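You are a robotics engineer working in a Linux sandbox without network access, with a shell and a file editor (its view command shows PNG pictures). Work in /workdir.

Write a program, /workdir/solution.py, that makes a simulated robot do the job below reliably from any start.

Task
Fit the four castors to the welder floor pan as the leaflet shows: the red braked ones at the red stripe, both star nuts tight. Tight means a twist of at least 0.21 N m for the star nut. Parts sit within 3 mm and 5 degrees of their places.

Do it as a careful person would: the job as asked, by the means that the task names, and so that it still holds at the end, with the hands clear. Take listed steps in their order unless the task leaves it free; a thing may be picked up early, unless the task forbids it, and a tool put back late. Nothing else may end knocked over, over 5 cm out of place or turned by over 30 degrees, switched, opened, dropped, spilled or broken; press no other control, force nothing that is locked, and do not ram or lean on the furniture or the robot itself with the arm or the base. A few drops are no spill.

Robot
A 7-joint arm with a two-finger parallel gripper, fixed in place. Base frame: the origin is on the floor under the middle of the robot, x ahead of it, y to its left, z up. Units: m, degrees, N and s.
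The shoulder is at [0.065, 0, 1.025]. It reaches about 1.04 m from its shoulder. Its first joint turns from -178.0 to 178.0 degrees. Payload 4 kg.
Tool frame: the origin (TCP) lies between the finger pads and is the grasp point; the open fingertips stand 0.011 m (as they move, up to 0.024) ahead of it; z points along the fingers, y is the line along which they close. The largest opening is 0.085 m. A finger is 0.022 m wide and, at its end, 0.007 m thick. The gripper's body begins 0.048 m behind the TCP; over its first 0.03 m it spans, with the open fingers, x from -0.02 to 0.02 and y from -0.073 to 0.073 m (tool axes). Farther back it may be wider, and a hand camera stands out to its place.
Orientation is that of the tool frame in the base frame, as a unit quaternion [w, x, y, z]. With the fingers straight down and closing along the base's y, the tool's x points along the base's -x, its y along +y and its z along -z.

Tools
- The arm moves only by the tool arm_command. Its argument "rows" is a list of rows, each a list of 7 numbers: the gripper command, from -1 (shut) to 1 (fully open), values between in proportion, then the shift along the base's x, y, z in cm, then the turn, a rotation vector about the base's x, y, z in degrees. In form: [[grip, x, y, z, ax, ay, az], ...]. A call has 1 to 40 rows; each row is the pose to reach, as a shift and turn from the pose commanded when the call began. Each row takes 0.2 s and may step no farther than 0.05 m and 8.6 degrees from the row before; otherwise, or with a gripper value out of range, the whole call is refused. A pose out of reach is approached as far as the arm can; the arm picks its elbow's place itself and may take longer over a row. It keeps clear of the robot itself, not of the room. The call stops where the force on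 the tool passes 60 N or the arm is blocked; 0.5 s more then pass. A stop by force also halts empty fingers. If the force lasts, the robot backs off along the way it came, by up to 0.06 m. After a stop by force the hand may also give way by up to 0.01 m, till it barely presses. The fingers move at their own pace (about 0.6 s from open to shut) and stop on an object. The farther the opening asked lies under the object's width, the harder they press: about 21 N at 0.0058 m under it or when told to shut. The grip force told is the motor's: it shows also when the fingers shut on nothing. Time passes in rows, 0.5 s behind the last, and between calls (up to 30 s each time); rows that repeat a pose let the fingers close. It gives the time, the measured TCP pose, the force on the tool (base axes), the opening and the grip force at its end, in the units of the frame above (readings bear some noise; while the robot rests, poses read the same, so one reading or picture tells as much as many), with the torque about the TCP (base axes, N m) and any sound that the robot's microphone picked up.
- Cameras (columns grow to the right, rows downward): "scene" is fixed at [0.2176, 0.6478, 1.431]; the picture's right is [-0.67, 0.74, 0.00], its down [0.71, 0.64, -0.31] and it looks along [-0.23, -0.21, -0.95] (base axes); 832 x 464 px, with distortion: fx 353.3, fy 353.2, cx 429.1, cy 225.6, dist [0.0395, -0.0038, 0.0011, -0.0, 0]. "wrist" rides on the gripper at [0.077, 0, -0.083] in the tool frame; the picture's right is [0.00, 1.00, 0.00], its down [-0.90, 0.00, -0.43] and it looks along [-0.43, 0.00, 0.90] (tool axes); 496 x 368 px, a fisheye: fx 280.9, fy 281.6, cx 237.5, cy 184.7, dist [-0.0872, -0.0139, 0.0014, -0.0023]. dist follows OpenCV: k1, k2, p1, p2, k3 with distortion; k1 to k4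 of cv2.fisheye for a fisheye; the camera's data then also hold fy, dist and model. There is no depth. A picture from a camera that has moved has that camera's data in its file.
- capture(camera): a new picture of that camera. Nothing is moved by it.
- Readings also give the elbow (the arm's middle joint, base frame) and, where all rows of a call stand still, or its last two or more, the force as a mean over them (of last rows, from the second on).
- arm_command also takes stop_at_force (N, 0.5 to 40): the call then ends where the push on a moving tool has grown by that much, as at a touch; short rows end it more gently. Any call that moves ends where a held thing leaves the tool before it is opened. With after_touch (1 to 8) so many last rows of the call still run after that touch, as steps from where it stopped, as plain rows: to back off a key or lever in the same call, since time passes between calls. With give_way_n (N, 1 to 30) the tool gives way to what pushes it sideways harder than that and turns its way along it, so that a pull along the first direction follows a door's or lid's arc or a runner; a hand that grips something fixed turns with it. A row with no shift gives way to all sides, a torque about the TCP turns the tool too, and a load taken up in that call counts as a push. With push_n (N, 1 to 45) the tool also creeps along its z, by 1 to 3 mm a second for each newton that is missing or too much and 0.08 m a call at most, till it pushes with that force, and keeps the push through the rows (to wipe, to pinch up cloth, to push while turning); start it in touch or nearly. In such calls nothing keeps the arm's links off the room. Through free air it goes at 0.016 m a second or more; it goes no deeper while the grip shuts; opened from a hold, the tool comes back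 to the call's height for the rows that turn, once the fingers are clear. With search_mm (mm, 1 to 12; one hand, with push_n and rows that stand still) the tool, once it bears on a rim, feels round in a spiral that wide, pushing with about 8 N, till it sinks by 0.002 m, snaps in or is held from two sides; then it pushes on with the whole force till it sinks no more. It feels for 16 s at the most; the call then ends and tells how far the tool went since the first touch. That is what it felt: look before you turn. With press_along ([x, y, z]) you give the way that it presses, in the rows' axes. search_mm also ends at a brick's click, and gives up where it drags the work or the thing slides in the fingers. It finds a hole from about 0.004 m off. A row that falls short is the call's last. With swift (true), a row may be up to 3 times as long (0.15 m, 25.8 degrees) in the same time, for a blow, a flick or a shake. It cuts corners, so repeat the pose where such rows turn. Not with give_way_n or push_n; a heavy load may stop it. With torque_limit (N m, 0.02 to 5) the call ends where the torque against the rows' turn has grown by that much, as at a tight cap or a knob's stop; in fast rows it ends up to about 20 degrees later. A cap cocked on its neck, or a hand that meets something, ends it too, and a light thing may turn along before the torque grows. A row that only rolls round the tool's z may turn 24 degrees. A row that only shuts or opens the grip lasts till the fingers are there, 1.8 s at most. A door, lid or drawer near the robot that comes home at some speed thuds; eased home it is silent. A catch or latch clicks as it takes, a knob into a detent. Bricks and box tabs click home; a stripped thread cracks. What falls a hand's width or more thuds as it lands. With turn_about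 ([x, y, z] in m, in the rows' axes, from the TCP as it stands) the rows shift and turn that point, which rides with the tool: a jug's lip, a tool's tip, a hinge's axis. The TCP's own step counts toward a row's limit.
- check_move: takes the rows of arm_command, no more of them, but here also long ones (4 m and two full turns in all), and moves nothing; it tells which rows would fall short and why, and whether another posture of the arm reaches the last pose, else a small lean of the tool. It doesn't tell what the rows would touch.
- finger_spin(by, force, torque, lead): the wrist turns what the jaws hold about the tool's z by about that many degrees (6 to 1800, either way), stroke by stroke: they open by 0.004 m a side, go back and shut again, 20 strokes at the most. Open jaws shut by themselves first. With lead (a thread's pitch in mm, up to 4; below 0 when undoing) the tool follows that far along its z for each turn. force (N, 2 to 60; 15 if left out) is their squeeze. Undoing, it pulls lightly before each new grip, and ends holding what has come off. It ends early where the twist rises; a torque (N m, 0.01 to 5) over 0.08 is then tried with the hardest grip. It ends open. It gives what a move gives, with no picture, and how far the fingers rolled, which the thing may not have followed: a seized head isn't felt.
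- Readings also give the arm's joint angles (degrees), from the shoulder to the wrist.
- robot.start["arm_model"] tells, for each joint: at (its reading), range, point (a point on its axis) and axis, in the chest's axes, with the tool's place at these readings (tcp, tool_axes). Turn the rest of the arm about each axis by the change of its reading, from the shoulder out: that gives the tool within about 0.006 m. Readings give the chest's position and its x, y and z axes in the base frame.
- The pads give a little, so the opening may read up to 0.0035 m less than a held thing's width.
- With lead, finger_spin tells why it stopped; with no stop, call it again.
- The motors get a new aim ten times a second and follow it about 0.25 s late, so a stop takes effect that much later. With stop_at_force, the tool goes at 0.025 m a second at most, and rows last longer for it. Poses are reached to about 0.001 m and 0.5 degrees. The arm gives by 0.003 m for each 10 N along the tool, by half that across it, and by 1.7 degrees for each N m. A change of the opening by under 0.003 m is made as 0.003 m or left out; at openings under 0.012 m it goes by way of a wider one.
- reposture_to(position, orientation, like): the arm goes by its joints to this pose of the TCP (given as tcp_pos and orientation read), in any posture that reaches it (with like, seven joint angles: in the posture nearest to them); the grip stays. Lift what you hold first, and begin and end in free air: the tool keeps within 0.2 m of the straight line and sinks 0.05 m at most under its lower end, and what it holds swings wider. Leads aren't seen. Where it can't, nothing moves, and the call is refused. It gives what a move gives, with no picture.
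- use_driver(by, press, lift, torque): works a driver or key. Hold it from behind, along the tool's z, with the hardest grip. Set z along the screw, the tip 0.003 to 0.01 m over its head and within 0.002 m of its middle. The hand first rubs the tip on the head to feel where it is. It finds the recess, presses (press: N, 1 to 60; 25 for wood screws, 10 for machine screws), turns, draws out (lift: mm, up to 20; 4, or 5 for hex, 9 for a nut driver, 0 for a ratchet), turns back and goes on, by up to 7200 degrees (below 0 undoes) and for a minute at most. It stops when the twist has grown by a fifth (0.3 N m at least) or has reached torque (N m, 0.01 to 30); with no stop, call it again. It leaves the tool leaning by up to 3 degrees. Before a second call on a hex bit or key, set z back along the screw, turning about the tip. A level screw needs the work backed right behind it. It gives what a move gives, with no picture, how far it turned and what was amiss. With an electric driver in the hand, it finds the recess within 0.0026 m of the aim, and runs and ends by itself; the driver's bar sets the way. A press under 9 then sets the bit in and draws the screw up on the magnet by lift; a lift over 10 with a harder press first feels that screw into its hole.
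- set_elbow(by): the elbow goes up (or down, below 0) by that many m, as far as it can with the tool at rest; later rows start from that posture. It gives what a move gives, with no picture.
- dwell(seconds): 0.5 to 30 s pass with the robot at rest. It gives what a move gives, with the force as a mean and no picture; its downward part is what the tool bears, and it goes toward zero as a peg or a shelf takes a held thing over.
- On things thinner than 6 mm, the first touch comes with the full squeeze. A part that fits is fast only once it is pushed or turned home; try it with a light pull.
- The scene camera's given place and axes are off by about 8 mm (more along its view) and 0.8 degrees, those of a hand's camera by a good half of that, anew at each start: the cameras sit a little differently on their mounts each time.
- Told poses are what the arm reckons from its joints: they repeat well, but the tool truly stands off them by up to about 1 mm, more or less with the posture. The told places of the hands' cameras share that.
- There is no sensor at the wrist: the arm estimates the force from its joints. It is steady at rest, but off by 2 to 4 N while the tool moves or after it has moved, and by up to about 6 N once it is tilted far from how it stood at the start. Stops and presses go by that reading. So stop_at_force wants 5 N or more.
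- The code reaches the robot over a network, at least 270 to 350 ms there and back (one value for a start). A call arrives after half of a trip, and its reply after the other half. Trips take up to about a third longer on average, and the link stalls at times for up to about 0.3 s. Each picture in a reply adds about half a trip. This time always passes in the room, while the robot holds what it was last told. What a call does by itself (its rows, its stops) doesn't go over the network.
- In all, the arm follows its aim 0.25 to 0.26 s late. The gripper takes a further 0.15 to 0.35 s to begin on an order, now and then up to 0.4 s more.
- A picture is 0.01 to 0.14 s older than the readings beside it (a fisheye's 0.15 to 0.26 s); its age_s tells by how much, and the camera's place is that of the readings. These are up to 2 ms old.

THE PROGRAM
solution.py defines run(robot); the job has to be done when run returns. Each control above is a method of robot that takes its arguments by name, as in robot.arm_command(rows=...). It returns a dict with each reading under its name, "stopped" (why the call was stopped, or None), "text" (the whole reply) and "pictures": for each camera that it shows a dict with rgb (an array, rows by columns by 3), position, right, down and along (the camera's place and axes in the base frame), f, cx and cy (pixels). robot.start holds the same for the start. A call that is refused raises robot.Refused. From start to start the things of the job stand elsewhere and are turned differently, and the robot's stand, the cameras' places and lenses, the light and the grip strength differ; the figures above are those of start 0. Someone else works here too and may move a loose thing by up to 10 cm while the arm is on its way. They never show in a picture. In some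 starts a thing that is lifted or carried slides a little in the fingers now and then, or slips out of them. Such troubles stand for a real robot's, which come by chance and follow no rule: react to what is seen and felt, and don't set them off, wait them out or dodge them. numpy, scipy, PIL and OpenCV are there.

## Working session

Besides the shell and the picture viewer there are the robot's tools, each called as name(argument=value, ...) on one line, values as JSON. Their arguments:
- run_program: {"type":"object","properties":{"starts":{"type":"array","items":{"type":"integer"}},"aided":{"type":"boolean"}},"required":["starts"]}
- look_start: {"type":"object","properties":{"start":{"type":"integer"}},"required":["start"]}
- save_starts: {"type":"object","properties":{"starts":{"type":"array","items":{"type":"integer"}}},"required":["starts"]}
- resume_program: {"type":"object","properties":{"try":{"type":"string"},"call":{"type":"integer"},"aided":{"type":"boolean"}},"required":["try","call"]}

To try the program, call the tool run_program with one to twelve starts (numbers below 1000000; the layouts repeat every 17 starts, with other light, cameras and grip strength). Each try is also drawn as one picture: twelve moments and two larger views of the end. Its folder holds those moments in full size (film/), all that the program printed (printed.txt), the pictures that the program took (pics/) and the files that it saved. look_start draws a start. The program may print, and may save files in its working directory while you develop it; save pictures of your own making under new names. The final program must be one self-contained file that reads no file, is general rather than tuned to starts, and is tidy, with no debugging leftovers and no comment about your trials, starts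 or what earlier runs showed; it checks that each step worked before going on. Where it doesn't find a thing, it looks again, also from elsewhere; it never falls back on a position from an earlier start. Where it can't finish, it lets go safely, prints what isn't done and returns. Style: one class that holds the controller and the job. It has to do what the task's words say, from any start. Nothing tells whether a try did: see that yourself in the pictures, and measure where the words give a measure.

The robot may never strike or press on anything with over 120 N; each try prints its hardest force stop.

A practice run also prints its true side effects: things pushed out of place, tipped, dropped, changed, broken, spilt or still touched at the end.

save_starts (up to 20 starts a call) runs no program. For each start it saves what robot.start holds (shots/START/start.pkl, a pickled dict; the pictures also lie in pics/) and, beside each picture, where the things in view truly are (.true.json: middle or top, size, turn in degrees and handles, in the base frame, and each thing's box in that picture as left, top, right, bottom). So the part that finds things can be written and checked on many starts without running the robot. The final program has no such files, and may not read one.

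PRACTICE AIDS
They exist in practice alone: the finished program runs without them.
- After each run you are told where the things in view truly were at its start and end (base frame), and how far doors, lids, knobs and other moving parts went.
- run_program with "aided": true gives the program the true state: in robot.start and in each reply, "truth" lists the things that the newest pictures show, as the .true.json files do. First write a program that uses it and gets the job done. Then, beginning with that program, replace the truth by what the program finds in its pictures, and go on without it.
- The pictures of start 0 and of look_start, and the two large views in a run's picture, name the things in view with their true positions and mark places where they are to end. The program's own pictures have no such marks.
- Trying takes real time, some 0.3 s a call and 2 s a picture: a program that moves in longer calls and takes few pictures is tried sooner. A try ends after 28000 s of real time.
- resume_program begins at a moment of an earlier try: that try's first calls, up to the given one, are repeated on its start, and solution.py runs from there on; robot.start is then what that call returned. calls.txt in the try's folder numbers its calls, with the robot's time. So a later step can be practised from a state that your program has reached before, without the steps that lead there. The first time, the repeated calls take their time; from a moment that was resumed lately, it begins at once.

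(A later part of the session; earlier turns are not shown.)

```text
truly, at the end (base frame, m): welder floor pan middle [0.5, 0.562, 0.756], turned -71.0 degrees; braked castor middle [0.59, 0.35, 0.732], turned 117.0 degrees; braked castor middle [0.259, 0.683, 0.732], turned -141.0 degrees; clamp bar middle [0.167, 0.596, 0.739], turned 7.0 degrees; wide washer middle [0.276, 0.502, 0.746], turned -42.0 degrees; plain castor middle [0.339, 0.76, 0.732], turned 167.0 degrees; plain castor middle [0.66, 0.253, 0.732], turned 76.0 degrees; clamp bar middle [0.547, 0.211, 0.739], turned 27.0 degrees; wide washer middle [0.319, 0.463, 0.746], turned -42.0 degrees; star nut middle [0.37, 0.406, 0.736], turned -44.0 degrees; star nut middle [0.391, 0.307, 0.736], turned -101.0 degrees; braked castor wheel middle [0.584, 0.363, 0.771], turned to -0.0 degrees (shut 0.0, open 360.0); braked castor fork middle [0.588, 0.355, 0.752], turned to 0.0 degrees (shut 0.0, open 360.0); braked castor pedal middle [0.574, 0.381, 0.742], turned to -0.0 degrees (shut 0.0, open 24.0); plain castor wheel middle [0.663, 0.267, 0.771], turned to -0.0 degrees (shut 0.0, open 360.0); plain castor fork middle [0.661, 0.258, 0.752], turned to 0.0 degrees (shut 0.0, open 360.0)
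truly, parts that move: braked castor wheel turns from 0 (shut) to 360 (open) degrees: -0 at the start, -0 to -0 on the way, -0 at the end; braked castor pedal turns from 0 (shut) to 24 (open) degrees: -0 at the start, -0 to -0 on the way, -0 at the end; braked castor fork turns from 0 (shut) to 360 (open) degrees: 0 at the start, 0 to 0 on the way, 0 at the end; braked castor wheel turns from 0 (shut) to 360 (open) degrees: -0 at the start, -0 to -0 on the way, -0 at the end; braked castor wheel turns from 0 (shut) to 360 (open) degrees: -0 at the start, -0 to -0 on the way, -0 at the end; plain castor wheel turns from 0 (shut) to 360 (open) degrees: -0 at the start, -0 to -0 on the way, -0 at the end; plain castor fork turns from 0 (shut) to 360 (open) degrees: 0 at the start, 0 to 0 on the way, 0 at the end
mount [ -0.3  -3.8  -4.2  -0.6 -10.7   1.4] pan [0.5001 0.5614 0.7301] -70.95 cpu 12

start 4: the program ran to its end; ended at 46 s after 20 calls; force stops 0; side effects: none; picture: runs/007_start4/film.png
truly, at the start (base frame, m): welder floor pan middle [0.409, 0.453, 0.756], turned -47.0 degrees; braked castor middle [0.545, 0.271, 0.732], turned -121.0 degrees; braked castor middle [0.257, 0.571, 0.732], turned -72.0 degrees; clamp bar middle [0.078, 0.581, 0.739], turned 122.0 degrees; wide washer middle [0.356, 0.292, 0.746], turned -50.0 degrees; plain castor middle [0.215, 0.648, 0.732], turned -47.0 degrees; plain castor middle [0.61, 0.385, 0.732], turned -54.0 degrees; clamp bar middle [0.531, 0.13, 0.739], turned 167.0 degrees; wide washer middle [0.393, 0.248, 0.746], turned -50.0 degrees; star nut middle [0.197, 0.514, 0.736], turned -93.0 degrees; star nut middle [0.416, 0.167, 0.736], turned -35.0 degrees; braked castor wheel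 middle [0.538, 0.259, 0.771], turned to -0.0 degrees (shut 0.0, open 360.0); braked castor pedal middle [0.528, 0.242, 0.742], turned to -0.0 degrees (shut 0.0, open 24.0); braked castor fork middle [0.543, 0.267, 0.752], turned to 0.0 degrees (shut 0.0, open 360.0); washer rest middle [0.375, 0.27, 0.737], turned -50.0 degrees; plain castor wheel middle [0.618, 0.374, 0.771], turned to -0.0 degrees (shut 0.0, open 360.0)
truly, at the end (base frame, m): welder floor pan middle [0.409, 0.453, 0.756], turned -47.0 degrees; braked castor middle [0.545, 0.271, 0.732], turned -121.0 degrees; braked castor middle [0.257, 0.571, 0.732], turned -72.0 degrees; clamp bar middle [0.078, 0.581, 0.739], turned 122.0 degrees; wide washer middle [0.356, 0.292, 0.746], turned -50.0 degrees; plain castor middle [0.215, 0.648, 0.732], turned -47.0 degrees; plain castor middle [0.61, 0.385, 0.732], turned -54.0 degrees; clamp bar middle [0.531, 0.13, 0.739], turned 167.0 degrees; wide washer middle [0.393, 0.248, 0.746], turned -50.0 degrees; star nut middle [0.197, 0.514, 0.736], turned -93.0 degrees; star nut middle [0.416, 0.167, 0.736], turned -35.0 degrees; braked castor wheel middle [0.538, 0.259, 0.771], turned to -0.0 degrees (shut 0.0, open 360.0); braked castor fork middle [0.543, 0.267, 0.752], turned to 0.0 degrees (shut 0.0, open 360.0); braked castor pedal middle [0.528, 0.242, 0.742], turned to -0.0 degrees (shut 0.0, open 24.0); plain castor wheel middle [0.618, 0.374, 0.771], turned to -0.0 degrees (shut 0.0, open 360.0); washer rest middle [0.375, 0.27, 0.737], turned -50.0 degrees
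truly, parts that move: braked castor wheel turns from 0 (shut) to 360 (open) degrees: -0 at the start, -0 to -0 on the way, -0 at the end; braked castor pedal turns from 0 (shut) to 24 (open) degrees: -0 at the start, -0 to -0 on the way, -0 at the end; braked castor fork turns from 0 (shut) to 360 (open) degrees: 0 at the start, 0 to 0 on the way, 0 at the end; plain castor wheel turns from 0 (shut) to 360 (open) degrees: -0 at the start, -0 to -0 on the way, -0 at the end; braked castor wheel turns from 0 (shut) to 360 (open) degrees: -0 at the start, -0 to -0 on the way, -0 at the end; braked castor wheel turns from 0 (shut) to 360 (open) degrees: -0 at the start, -0 to -0 on the way, -0 at the end; plain castor fork turns from 0 (shut) to 360 (open) degrees: 0 at the start, 0 to 0 on the way, 0 at the end
mount [-0.8  0.3  2.9  6.8 -1.3  1.9] pan [0.4092 0.4511 0.7303] -47.28 cpu 12

start 5: the program ran to its end; ended at 44 s after 18 calls; force stops 0; side effects: none; picture: runs/007_start5/film.png
truly, at the start (base frame, m): welder floor pan middle [0.357, 0.544, 0.756], turned 15.0 degrees; braked castor middle [0.446, 0.265, 0.732], turned 64.0 degrees; braked castor middle [0.094, 0.632, 0.732], turned 16.0 degrees; clamp bar middle [0.188, 0.8, 0.739], turned -43.0 degrees; wide washer middle [0.156, 0.423, 0.746], turned -48.0 degrees; plain castor middle [0.216, 0.687, 0.732], turned 48.0 degrees; plain castor middle [0.474, 0.378, 0.732], turned -107.0 degrees; clamp bar middle [0.542, 0.257, 0.739], turned 133.0 degrees; wide washer middle [0.195, 0.38, 0.746], turned -48.0 degrees; star nut middle [0.07, 0.527, 0.736], turned -130.0 degrees; star nut middle [0.344, 0.206, 0.736], turned 4.0 degrees; plain castor wheel middle [0.47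, 0.365, 0.771], turned to -0.0 degrees (shut 0.0, open 360.0); washer rest middle [0.175, 0.402, 0.737], turned -48.0 degrees; braked castor wheel middle [0.452, 0.278, 0.771], turned to -0.0 degrees (shut 0.0, open 360.0); plain castor fork middle [0.473, 0.373, 0.752], turned to 0.0 degrees (shut 0.0, open 360.0); braked castor fork middle [0.448, 0.27, 0.752], turned to 0.0 degrees (shut 0.0, open 360.0)
truly, at the end (base frame, m): welder floor pan middle [0.357, 0.544, 0.756], turned 15.0 degrees; braked castor middle [0.446, 0.265, 0.732], turned 64.0 degrees; braked castor middle [0.094, 0.632, 0.732], turned 16.0 degrees; clamp bar middle [0.188, 0.8, 0.739], turned -43.0 degrees; wide washer middle [0.156, 0.423, 0.746], turned -48.0 degrees; plain castor middle [0.216, 0.687, 0.732], turned 48.0 degrees; plain castor middle [0.474, 0.378, 0.732], turned -107.0 degrees; clamp bar middle [0.542, 0.257, 0.739], turned 133.0 degrees; wide washer middle [0.195, 0.38, 0.746], turned -48.0 degrees; star nut middle [0.07, 0.527, 0.736], turned -130.0 degrees; star nut middle [0.344, 0.206, 0.736], turned 4.0 degrees; plain castor wheel middle [0.47, 0.365, 0.771], turned to -0.0 degrees (shut 0.0, open 360.0); braked castor wheel middle [0.452, 0.278, 0.771], turned to -0.0 degrees (shut 0.0, open 360.0); plain castor fork middle [0.473, 0.373, 0.752], turned to 0.0 degrees (shut 0.0, open 360.0); braked castor pedal middle [0.461, 0.296, 0.742], turned to -0.0 degrees (shut 0.0, open 24.0); braked castor fork middle [0.448, 0.27, 0.752], turned to 0.0 degrees (shut 0.0, open 360.0)
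truly, parts that move: plain castor wheel turns from 0 (shut) to 360 (open) degrees: -0 at the start, -0 to -0 on the way, -0 at the end; braked castor wheel turns from 0 (shut) to 360 (open) degrees: -0 at the start, -0 to -0 on the way, -0 at the end; plain castor fork turns from 0 (shut) to 360 (open) degrees: 0 at the start, 0 to 0 on the way, 0 at the end; braked castor fork turns from 0 (shut) to 360 (open) degrees: 0 at the start, 0 to 0 on the way, 0 at the end; plain castor wheel turns from 0 (shut) to 360 (open) degrees: -0 at the start, -0 to -0 on the way, -0 at the end; plain castor wheel turns from 0 (shut) to 360 (open) degrees: -0 at the start, -0 to -0 on the way, -0 at the end; plain castor fork turns from 0 (shut) to 360 (open) degrees: 0 at the start, 0 to 0 on the way, 0 at the end; plain castor fork turns from 0 (shut) to 360 (open) degrees: 0 at the start, 0 to 0 on the way, 0 at the end
mount [ 2.2  0.5  4.8  8.2 -9.5  1.6] pan [0.3556 0.5444 0.7302] 15.7 cpu 13

start 6: the program ran to its end; ended at 44 s after 19 calls; force stops 0; side effects: none; picture: runs/007_start6/film.png
truly, at the start (base frame, m): welder floor pan middle [0.364, 0.478, 0.756], turned 132.0 degrees; braked castor middle [0.503, 0.299, 0.732], turned -166.0 degrees; braked castor middle [0.216, 0.626, 0.732], turned 174.0 degrees; clamp bar middle [0.187, 0.454, 0.739], turned 55.0 degrees; wide washer middle [0.22, 0.374, 0.746], turned -45.0 degrees; plain castor middle [0.29, 0.769, 0.732], turned 98.0 degrees; plain castor middle [0.629, 0.364, 0.732], turned 155.0 degrees; clamp bar middle [0.384, 0.235, 0.739], turned -80.0 degrees; wide washer middle [0.261, 0.333, 0.746], turned -45.0 degrees; star nut middle [0.142, 0.405, 0.736], turned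 -27.0 degrees; star nut middle [0.326, 0.297, 0.736], turned 37.0 degrees; brass outlet guide middle [0.017, 0.664, 0.746], turned 45.0 degrees; braked castor wheel middle [0.202, 0.628, 0.771], turned to -0.0 degrees (shut 0.0, open 360.0); braked castor pedal middle [0.181, 0.63, 0.742], turned to -0.0 degrees (shut 0.0, open 24.0); braked castor fork middle [0.211, 0.627, 0.752], turned to 0.0 degrees (shut 0.0, open 360.0); washer rest middle [0.24, 0.354, 0.737], turned -45.0 degrees
truly, at the end (base frame, m): welder floor pan middle [0.364, 0.478, 0.756], turned 132.0 degrees; braked castor middle [0.503, 0.299, 0.732], turned -166.0 degrees; braked castor middle [0.216, 0.626, 0.732], turned 174.0 degrees; clamp bar middle [0.187, 0.454, 0.739], turned 55.0 degrees; wide washer middle [0.22, 0.374, 0.746], turned -45.0 degrees; plain castor middle [0.29, 0.769, 0.732], turned 98.0 degrees; plain castor middle [0.629, 0.364, 0.732], turned 155.0 degrees; clamp bar middle [0.384, 0.235, 0.739], turned -80.0 degrees; wide washer middle [0.261, 0.333, 0.746], turned -45.0 degrees; star nut middle [0.142, 0.405, 0.736], turned -27.0 degrees; star nut middle [0.326, 0.297, 0.736], turned 37.0 degrees; braked castor wheel middle [0.489, 0.295, 0.771], turned to -0.0 degrees (shut 0.0, open 360.0); braked castor fork middle [0.498, 0.297, 0.752], turned to 0.0 degrees (shut 0.0, open 360.0); braked castor pedal middle [0.469, 0.291, 0.742], turned to -0.0 degrees (shut 0.0, open 24.0); plain castor wheel middle [0.617, 0.369, 0.771], turned to -0.0 degrees (shut 0.0, open 360.0); plain castor fork middle [0.625, 0.366, 0.752], turned to 0.0 degrees (shut 0.0, open 360.0)
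truly, parts that move: braked castor wheel turns from 0 (shut) to 360 (open) degrees: -0 at the start, -0 to -0 on the way, -0 at the end; braked castor pedal turns from 0 (shut) to 24 (open) degrees: -0 at the start, -0 to -0 on the way, -0 at the end; braked castor fork turns from 0 (shut) to 360 (open) degrees: 0 at the start, 0 to 0 on the way, 0 at the end; braked castor wheel turns from 0 (shut) to 360 (open) degrees: -0 at the start, -0 to -0 on the way, -0 at the end; braked castor wheel turns from 0 (shut) to 360 (open) degrees: -0 at the start, -0 to -0 on the way, -0 at the end; braked castor fork turns from 0 (shut) to 360 (open) degrees: 0 at the start, 0 to 0 on the way, 0 at the end; braked castor fork turns from 0 (shut) to 360 (open) degrees: 0 at the start, 0 to 0 on the way, 0 at the end; plain castor wheel turns from 0 (shut) to 360 (open) degrees: -0 at the start, -0 to -0 on the way, -0 at the end
mount [ 5.5  3.5  1.1  2.   3.5 10.4] pan [0.3628 0.4799 0.7303] 132.94 cpu 10

start 7: the program ran to its end; ended at 43 s after 17 calls; force stops 0; side effects: none; picture: runs/007_start7/film.png
truly, at the start (base frame, m): welder floor pan middle [0.402, 0.552, 0.756], turned -41.0 degrees; braked castor middle [0.433, 0.284, 0.732], turned 28.0 degrees; braked castor middle [0.16, 0.558, 0.732], turned -87.0 degrees; clamp bar middle [0.117, 0.665, 0.739], turned 97.0 degrees; wide washer middle [0.243, 0.421, 0.746], turned -50.0 degrees; plain castor middle [0.238, 0.725, 0.732], turned -79.0 degrees; plain castor middle [0.542, 0.379, 0.732], turned -16.0 degrees; clamp bar middle [0.328, 0.291, 0.739], turned -133.0 degrees; wide washer middle [0.281, 0.377, 0.746], turned -50.0 degrees; star nut middle [0.213, 0.498, 0.736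], turned 6.0 degrees; star nut middle [0.482, 0.335, 0.736], turned 160.0 degrees; braked castor wheel middle [0.446, 0.291, 0.771], turned to -0.0 degrees (shut 0.0, open 360.0); braked castor fork middle [0.438, 0.287, 0.752], turned to 0.0 degrees (shut 0.0, open 360.0); braked castor pedal middle [0.464, 0.3, 0.742], turned to -0.0 degrees (shut 0.0, open 24.0); plain castor wheel middle [0.556, 0.375, 0.771], turned to -0.0 degrees (shut 0.0, open 360.0); plain castor fork middle [0.547, 0.377, 0.752], turned to 0.0 degrees (shut 0.0, open 360.0)
truly, at the end (base frame, m): welder floor pan middle [0.402, 0.552, 0.756], turned -41.0 degrees; braked castor middle [0.433, 0.284, 0.732], turned 28.0 degrees; braked castor middle [0.16, 0.558, 0.732], turned -87.0 degrees; clamp bar middle [0.117, 0.665, 0.739], turned 97.0 degrees; wide washer middle [0.243, 0.421, 0.746], turned -50.0 degrees; plain castor middle [0.238, 0.725, 0.732], turned -79.0 degrees; plain castor middle [0.542, 0.379, 0.732], turned -16.0 degrees; clamp bar middle [0.328, 0.291, 0.739], turned -133.0 degrees; wide washer middle [0.281, 0.377, 0.746], turned -50.0 degrees; star nut middle [0.213, 0.498, 0.736], turned 6.0 degrees; star nut middle [0.482, 0.335, 0.736], turned 160.0 degrees; plain castor wheel middle [0.556, 0.375, 0.771], turned to -0.0 degrees (shut 0.0, open 360.0); plain castor fork middle [0.547, 0.377, 0.752], turned to 0.0 degrees (shut 0.0, open 360.0); braked castor wheel middle [0.446, 0.291, 0.771], turned to -0.0 degrees (shut 0.0, open 360.0); braked castor pedal middle [0.464, 0.3, 0.742], turned to -0.0 degrees (shut 0.0, open 24.0); braked castor fork middle [0.438, 0.287, 0.752], turned to 0.0 degrees (shut 0.0, open 360.0)
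truly, parts that move: braked castor wheel turns from 0 (shut) to 360 (open) degrees: -0 at the start, -0 to -0 on the way, -0 at the end; braked castor fork turns from 0 (shut) to 360 (open) degrees: 0 at the start, 0 to 0 on the way, 0 at the end; braked castor pedal turns from 0 (shut) to 24 (open) degrees: -0 at the start, -0 to -0 on the way, -0 at the end; plain castor wheel turns from 0 (shut) to 360 (open) degrees: -0 at the start, -0 to -0 on the way, -0 at the end; plain castor fork turns from 0 (shut) to 360 (open) degrees: 0 at the start, 0 to 0 on the way, 0 at the end; plain castor wheel turns from 0 (shut) to 360 (open) degrees: -0 at the start, -0 to -0 on the way, -0 at the end; plain castor wheel turns from 0 (shut) to 360 (open) degrees: -0 at the start, -0 to -0 on the way, -0 at the end
mount [ 0.6  0.5 -9.9  6.7  7.4  5.6] pan [0.4024 0.5503 0.7306] -41.06 cpu 13

start 8: the program ran to its end; ended at 43 s after 19 calls; force stops 0; side effects: none; picture: runs/007_start8/film.png
truly, at the start (base frame, m): welder floor pan middle [0.404, 0.496, 0.756], turned -41.0 degrees; braked castor middle [0.348, 0.307, 0.732], turned 93.0 degrees; braked castor middle [0.168, 0.573, 0.732], turned -166.0 degrees; clamp bar middle [0.117, 0.504, 0.739], turned -109.0 degrees; wide washer middle [0.218, 0.386, 0.746], turned -55.0 degrees; plain castor middle [0.294, 0.677, 0.732], turned -26.0 degrees; plain castor middle [0.589, 0.368, 0.732], turned -41.0 degrees; clamp bar middle [0.488, 0.175, 0.739], turned 157.0 degrees; wide washer middle [0.251, 0.338, 0.746], turned -55.0 degrees; star nut middle [0.152, 0.416, 0.736], turned 58.0 degrees; star nut middle [0.269, 0.432, 0.736], turned 136.0 degrees; braked castor wheel middle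 [0.155, 0.569, 0.771], turned to -0.0 degrees (shut 0.0, open 360.0); washer rest middle [0.234, 0.362, 0.737], turned -55.0 degrees; braked castor wheel middle [0.347, 0.321, 0.771], turned to -0.0 degrees (shut 0.0, open 360.0); braked castor fork middle [0.164, 0.572, 0.752], turned to 0.0 degrees (shut 0.0, open 360.0); braked castor pedal middle [0.135, 0.564, 0.742], turned to -0.0 degrees (shut 0.0, open 24.0)
truly, at the end (base frame, m): welder floor pan middle [0.404, 0.496, 0.756], turned -41.0 degrees; braked castor middle [0.348, 0.307, 0.732], turned 93.0 degrees; braked castor middle [0.168, 0.573, 0.732], turned -166.0 degrees; clamp bar middle [0.117, 0.504, 0.739], turned -109.0 degrees; wide washer middle [0.218, 0.386, 0.746], turned -55.0 degrees; plain castor middle [0.294, 0.677, 0.732], turned -26.0 degrees; plain castor middle [0.589, 0.368, 0.732], turned -41.0 degrees; clamp bar middle [0.488, 0.175, 0.739], turned 157.0 degrees; wide washer middle [0.251, 0.338, 0.746], turned -55.0 degrees; star nut middle [0.152, 0.416, 0.736], turned 58.0 degrees; star nut middle [0.269, 0.432, 0.736], turned 136.0 degrees; plain castor wheel middle [0.6, 0.359, 0.771], turned to -0.0 degrees (shut 0.0, open 360.0); plain castor fork middle [0.593, 0.365, 0.752], turned to 0.0 degrees (shut 0.0, open 360.0); braked castor wheel middle [0.347, 0.321, 0.771], turned to -0.0 degrees (shut 0.0, open 360.0); braked castor fork middle [0.347, 0.312, 0.752], turned to 0.0 degrees (shut 0.0, open 360.0); braked castor pedal middle [0.346, 0.341, 0.742], turned to -0.0 degrees (shut 0.0, open 24.0)
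truly, parts that move: braked castor wheel turns from 0 (shut) to 360 (open) degrees: -0 at the start, -0 to -0 on the way, -0 at the end; braked castor wheel turns from 0 (shut) to 360 (open) degrees: -0 at the start, -0 to -0 on the way, -0 at the end; braked castor fork turns from 0 (shut) to 360 (open) degrees: 0 at the start, 0 to 0 on the way, 0 at the end; braked castor pedal turns from 0 (shut) to 24 (open) degrees: -0 at the start, -0 to -0 on the way, -0 at the end; braked castor wheel turns from 0 (shut) to 360 (open) degrees: -0 at the start, -0 to -0 on the way, -0 at the end; plain castor wheel turns from 0 (shut) to 360 (open) degrees: -0 at the start, -0 to -0 on the way, -0 at the end; plain castor fork turns from 0 (shut) to 360 (open) degrees: 0 at the start, 0 to 0 on the way, 0 at the end
mount [-5.2 -0.9 -7.8  6.   2.8  6.9] pan [0.4038 0.4961 0.7298] -41.26 cpu 12

start 9: the program ran to its end; ended at 43 s after 18 calls; force stops 0; side effects: none; picture: runs/007_start9/film.png
truly, at the start (base frame, m): welder floor pan middle [0.415, 0.612, 0.756], turned -53.0 degrees; braked castor middle [0.46, 0.349, 0.732], turned -17.0 degrees; braked castor middle [0.211, 0.704, 0.732], turned 137.0 degrees; clamp bar middle [0.078, 0.683, 0.739], turned 81.0 degrees; wide washer middle [0.245, 0.483, 0.746], turned -61.0 degrees; plain castor middle [0.226, 0.808, 0.732], turned -53.0 degrees; plain castor middle [0.666, 0.46, 0.732], turned 49.0 degrees; clamp bar middle [0.587, 0.416, 0.739], turned 25.0 degrees; wide washer middle [0.273, 0.432, 0.746], turned -61.0 degrees; star nut middle [0.212, 0.606, 0.736], turned -143.0 degrees; star nut middle [0.354, 0.407, 0.736], turned -23.0 degrees; washer rest middle [0.259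, 0.458, 0.737], turned -61.0 degrees; brass outlet guide middle [0.052, 0.77, 0.746], turned 45.0 degrees; braked castor wheel middle [0.201, 0.714, 0.771], turned to -0.0 degrees (shut 0.0, open 360.0)
truly, at the end (base frame, m): welder floor pan middle [0.415, 0.612, 0.756], turned -53.0 degrees; braked castor middle [0.46, 0.349, 0.732], turned -17.0 degrees; braked castor middle [0.211, 0.704, 0.732], turned 137.0 degrees; clamp bar middle [0.078, 0.683, 0.739], turned 81.0 degrees; wide washer middle [0.245, 0.483, 0.746], turned -61.0 degrees; plain castor middle [0.226, 0.808, 0.732], turned -53.0 degrees; plain castor middle [0.666, 0.46, 0.732], turned 49.0 degrees; clamp bar middle [0.587, 0.416, 0.739], turned 25.0 degrees; wide washer middle [0.273, 0.432, 0.746], turned -61.0 degrees; star nut middle [0.212, 0.606, 0.736], turned -143.0 degrees; star nut middle [0.354, 0.407, 0.736], turned -23.0 degrees; braked castor wheel middle [0.473, 0.345, 0.771], turned to -0.0 degrees (shut 0.0, open 360.0); braked castor fork middle [0.465, 0.347, 0.752], turned to 0.0 degrees (shut 0.0, open 360.0); braked castor pedal middle [0.493, 0.339, 0.742], turned to -0.0 degrees (shut 0.0, open 24.0); plain castor wheel middle [0.675, 0.471, 0.771], turned to -0.0 degrees (shut 0.0, open 360.0); plain castor fork middle [0.669, 0.464, 0.752], turned to 0.0 degrees (shut 0.0, open 360.0)
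truly, parts that move: braked castor wheel turns from 0 (shut) to 360 (open) degrees: -0 at the start, -0 to -0 on the way, -0 at the end; braked castor fork turns from 0 (shut) to 360 (open) degrees: 0 at the start, 0 to 0 on the way, 0 at the end; braked castor pedal turns from 0 (shut) to 24 (open) degrees: -0 at the start, -0 to -0 on the way, -0 at the end; plain castor wheel turns from 0 (shut) to 360 (open) degrees: -0 at the start, -0 to -0 on the way, -0 at the end; braked castor wheel turns from 0 (shut) to 360 (open) degrees: -0 at the start, -0 to -0 on the way, -0 at the end; braked castor wheel turns from 0 (shut) to 360 (open) degrees: -0 at the start, -0 to -0 on the way, -0 at the end; plain castor fork turns from 0 (shut) to 360 (open) degrees: 0 at the start, 0 to 0 on the way, 0 at the end; braked castor fork turns from 0 (shut) to 360 (open) degrees: 0 at the start, 0 to 0 on the way, 0 at the end
mount [-0.4  4.3  4.7  1.9 -0.8 -0.9] pan [0.4165 0.6119 0.7305] -53.26 cpu 12

start 10: the program ran to its end; ended at 47 s after 20 calls; force stops 0; side effects: none; picture: runs/007_start10/film.png
truly, at the start (base frame, m): welder floor pan middle [0.4, 0.513, 0.756], turned -45.0 degrees; braked castor middle [0.45, 0.306, 0.732], turned 45.0 degrees; braked castor middle [0.135, 0.685, 0.732], turned -41.0 degrees; clamp bar middle [0.211, 0.586, 0.739], turned -73.0 degrees; wide washer middle [0.297, 0.323, 0.746], turned -42.0 degrees; plain castor middle [0.282, 0.78, 0.732], turned 105.0 degrees; plain castor middle [0.59, 0.417, 0.732], turned 145.0 degrees; clamp bar middle [0.477, 0.186, 0.739], turned 30.0 degrees; wide washer middle [0.34, 0.284, 0.746], turned -42.0 degrees; star nut middle [0.221, 0.331, 0.736],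 turned -85.0 degrees; star nut middle [0.267, 0.381, 0.736], turned 89.0 degrees; braked castor wheel middle [0.46, 0.316, 0.771], turned to -0.0 degrees (shut 0.0, open 360.0); braked castor fork middle [0.453, 0.31, 0.752], turned to 0.0 degrees (shut 0.0, open 360.0); braked castor pedal middle [0.474, 0.33, 0.742], turned to -0.0 degrees (shut 0.0, open 24.0); washer rest middle [0.318, 0.304, 0.737], turned -42.0 degrees; plain castor wheel middle [0.578, 0.425, 0.771], turned to -0.0 degrees (shut 0.0, open 360.0)
truly, at the end (base frame, m): welder floor pan middle [0.4, 0.513, 0.756], turned -45.0 degrees; braked castor middle [0.45, 0.306, 0.732], turned 45.0 degrees; braked castor middle [0.135, 0.685, 0.732], turned -41.0 degrees; clamp bar middle [0.211, 0.586, 0.739], turned -73.0 degrees; wide washer middle [0.297, 0.323, 0.746], turned -42.0 degrees; plain castor middle [0.282, 0.78, 0.732], turned 105.0 degrees; plain castor middle [0.59, 0.417, 0.732], turned 145.0 degrees; clamp bar middle [0.477, 0.186, 0.739], turned 30.0 degrees; wide washer middle [0.34, 0.284, 0.746], turned -42.0 degrees; star nut middle [0.221, 0.331, 0.736], turned -85.0 degrees; star nut middle [0.267, 0.381, 0.736], turned 89.0 degrees; braked castor wheel middle [0.46, 0.316, 0.771], turned to -0.0 degrees (shut 0.0, open 360.0); braked castor fork middle [0.453, 0.31, 0.752], turned to 0.0 degrees (shut 0.0, open 360.0); braked castor pedal middle [0.474, 0.33, 0.742], turned to -0.0 degrees (shut 0.0, open 24.0); plain castor wheel middle [0.578, 0.425, 0.771], turned to -0.0 degrees (shut 0.0, open 360.0); plain castor fork middle [0.586, 0.42, 0.752], turned to 0.0 degrees (shut 0.0, open 360.0)
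truly, parts that move: braked castor wheel turns from 0 (shut) to 360 (open) degrees: -0 at the start, -0 to -0 on the way, -0 at the end; braked castor fork turns from 0 (shut) to 360 (open) degrees: 0 at the start, 0 to 0 on the way, 0 at the end; braked castor pedal turns from 0 (shut) to 24 (open) degrees: -0 at the start, -0 to -0 on the way, -0 at the end; plain castor wheel turns from 0 (shut) to 360 (open) degrees: -0 at the start, -0 to -0 on the way, -0 at the end; plain castor fork turns from 0 (shut) to 360 (open) degrees: 0 at the start, 0 to 0 on the way, 0 at the end; braked castor wheel turns from 0 (shut) to 360 (open) degrees: -0 at the start, -0 to -0 on the way, -0 at the end; braked castor wheel turns from 0 (shut) to 360 (open) degrees: -0 at the start, -0 to -0 on the way, -0 at the end
mount [-2.  -0.4 -1.5  4.2 -5.2  9.3] pan [0.4004 0.5127 0.7308] -44.56 cpu 11

start 11: the program ran to its end; ended at 45 s after 19 calls; force stops 0; side effects: none; picture: runs/007_start11/film.png
truly, at the start (base frame, m): welder floor pan middle [0.353, 0.523, 0.756], turned -144.0 degrees; braked castor middle [0.504, 0.402, 0.732], turned 16.0 degrees; braked castor middle [0.099, 0.597, 0.732], turned -177.0 degrees; clamp bar middle [0.088, 0.446, 0.739], turned 50.0 degrees; wide washer middle [0.225, 0.358, 0.746], turned -44.0 degrees; plain castor middle [0.239, 0.739, 0.732], turned 178.0 degrees; plain castor middle [0.573, 0.507, 0.732], turned 24.0 degrees; clamp bar middle [0.566, 0.271, 0.739], turned 156.0 degrees; wide washer middle [0.267, 0.318, 0.746], turned -44.0 degrees; star nut middle [0.138, 0.381, 0.736], turned 165.0 degrees; star nut middle [0.431, 0.303, 0.736], turned 100.0 degrees; braked castor wheel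 middle [0.085, 0.596, 0.771], turned to -0.0 degrees (shut 0.0, open 360.0); braked castor pedal middle [0.064, 0.595, 0.742], turned to -0.0 degrees (shut 0.0, open 24.0); braked castor fork middle [0.094, 0.597, 0.752], turned to 0.0 degrees (shut 0.0, open 360.0); washer rest middle [0.246, 0.338, 0.737], turned -44.0 degrees; brass outlet guide middle [0.017, 0.664, 0.746], turned 45.0 degrees
truly, at the end (base frame, m): welder floor pan middle [0.353, 0.523, 0.756], turned -144.0 degrees; braked castor middle [0.504, 0.402, 0.732], turned 16.0 degrees; braked castor middle [0.099, 0.597, 0.732], turned -177.0 degrees; clamp bar middle [0.088, 0.446, 0.739], turned 50.0 degrees; wide washer middle [0.225, 0.358, 0.746], turned -44.0 degrees; plain castor middle [0.239, 0.739, 0.732], turned 178.0 degrees; plain castor middle [0.573, 0.507, 0.732], turned 24.0 degrees; clamp bar middle [0.566, 0.271, 0.739], turned 156.0 degrees; wide washer middle [0.267, 0.318, 0.746], turned -44.0 degrees; star nut middle [0.138, 0.381, 0.736], turned 165.0 degrees; star nut middle [0.431, 0.303, 0.736], turned 100.0 degrees; braked castor wheel middle [0.517, 0.406, 0.771], turned to -0.0 degrees (shut 0.0, open 360.0); braked castor fork middle [0.508, 0.403, 0.752], turned to 0.0 degrees (shut 0.0, open 360.0); braked castor pedal middle [0.537, 0.412, 0.742], turned to -0.0 degrees (shut 0.0, open 24.0); plain castor wheel middle [0.586, 0.513, 0.771], turned to -0.0 degrees (shut 0.0, open 360.0); plain castor fork middle [0.578, 0.509, 0.752], turned to 0.0 degrees (shut 0.0, open 360.0)
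truly, parts that move: braked castor wheel turns from 0 (shut) to 360 (open) degrees: -0 at the start, -0 to -0 on the way, -0 at the end; braked castor pedal turns from 0 (shut) to 24 (open) degrees: -0 at the start, -0 to -0 on the way, -0 at the end; braked castor fork turns from 0 (shut) to 360 (open) degrees: 0 at the start, 0 to 0 on the way, 0 at the end; plain castor wheel turns from 0 (shut) to 360 (open) degrees: -0 at the start, -0 to -0 on the way, -0 at the end; plain castor wheel turns from 0 (shut) to 360 (open) degrees: -0 at the start, -0 to -0 on the way, -0 at the end; plain castor fork turns from 0 (shut) to 360 (open) degrees: 0 at the start, 0 to 0 on the way, 0 at the end; plain castor wheel turns from 0 (shut) to 360 (open) degrees: -0 at the start, -0 to -0 on the way, -0 at the end
mount [ 0.3  0.4  4.1 -0.4 -4.2 -1.1] pan [0.353  0.5224 0.7305] -143.65 cpu 13
```

```bash
cd /workdir; ls runs; tail -n 3 runs/0*/printed.txt | grep mount; ls runs/*start11
```

```text
002_start1
003_start2
005_start12
006_start12
007_start0
007_start1
007_start10
007_start11
007_start2
007_start3
007_start4
007_start5
007_start6
007_start7
007_start8
007_start9
mount [ 0.6  3.  -0.6 -6.1 -1.4 -7.3] pan [0.3908 0.55   0.7311] -45.93 cpu 10
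mount [ 2.3  0.6 -2.4  6.6  7.7  5.4] pan [0.3102 0.5118 0.7313] -48.69 cpu 14
mount [-2.  -0.4 -1.5  4.2 -5.2  9.3] pan [0.4004 0.5127 0.7308] -44.56 cpu 11
mount [ 0.3  0.4  4.1 -0.4 -4.2 -1.1] pan [0.353  0.5224 0.7305] -143.65 cpu 13
mount [ 0.8  1.4 -0.6 -0.2  4.3  4.2] pan [0.3262 0.4654 0.7305] -43.87 cpu 10
mount [ -0.3  -3.8  -4.2  -0.6 -10.7   1.4] pan [0.5001 0.5614 0.7301] -70.95 cpu 12
mount [-0.8  0.3  2.9  6.8 -1.3  1.9] pan [0.4092 0.4511 0.7303] -47.28 cpu 12
mount [ 2.2  0.5  4.8  8.2 -9.5  1.6] pan [0.3556 0.5444 0.7302] 15.7 cpu 13
mount [ 5.5  3.5  1.1  2.   3.5 10.4] pan [0.3628 0.4799 0.7303] 132.94 cpu 10
mount [ 0.6  0.5 -9.9  6.7  7.4  5.6] pan [0.4024 0.5503 0.7306] -41.06 cpu 13
mount [-5.2 -0.9 -7.8  6.   2.8  6.9] pan [0.4038 0.4961 0.7298] -41.26 cpu 12
mount [-0.4  4.3  4.7  1.9 -0.8 -0.9] pan [0.4165 0.6119 0.7305] -53.26 cpu 12
calls.txt
film
film.png
pics
printed.txt
solution.py
survey.pkl
```

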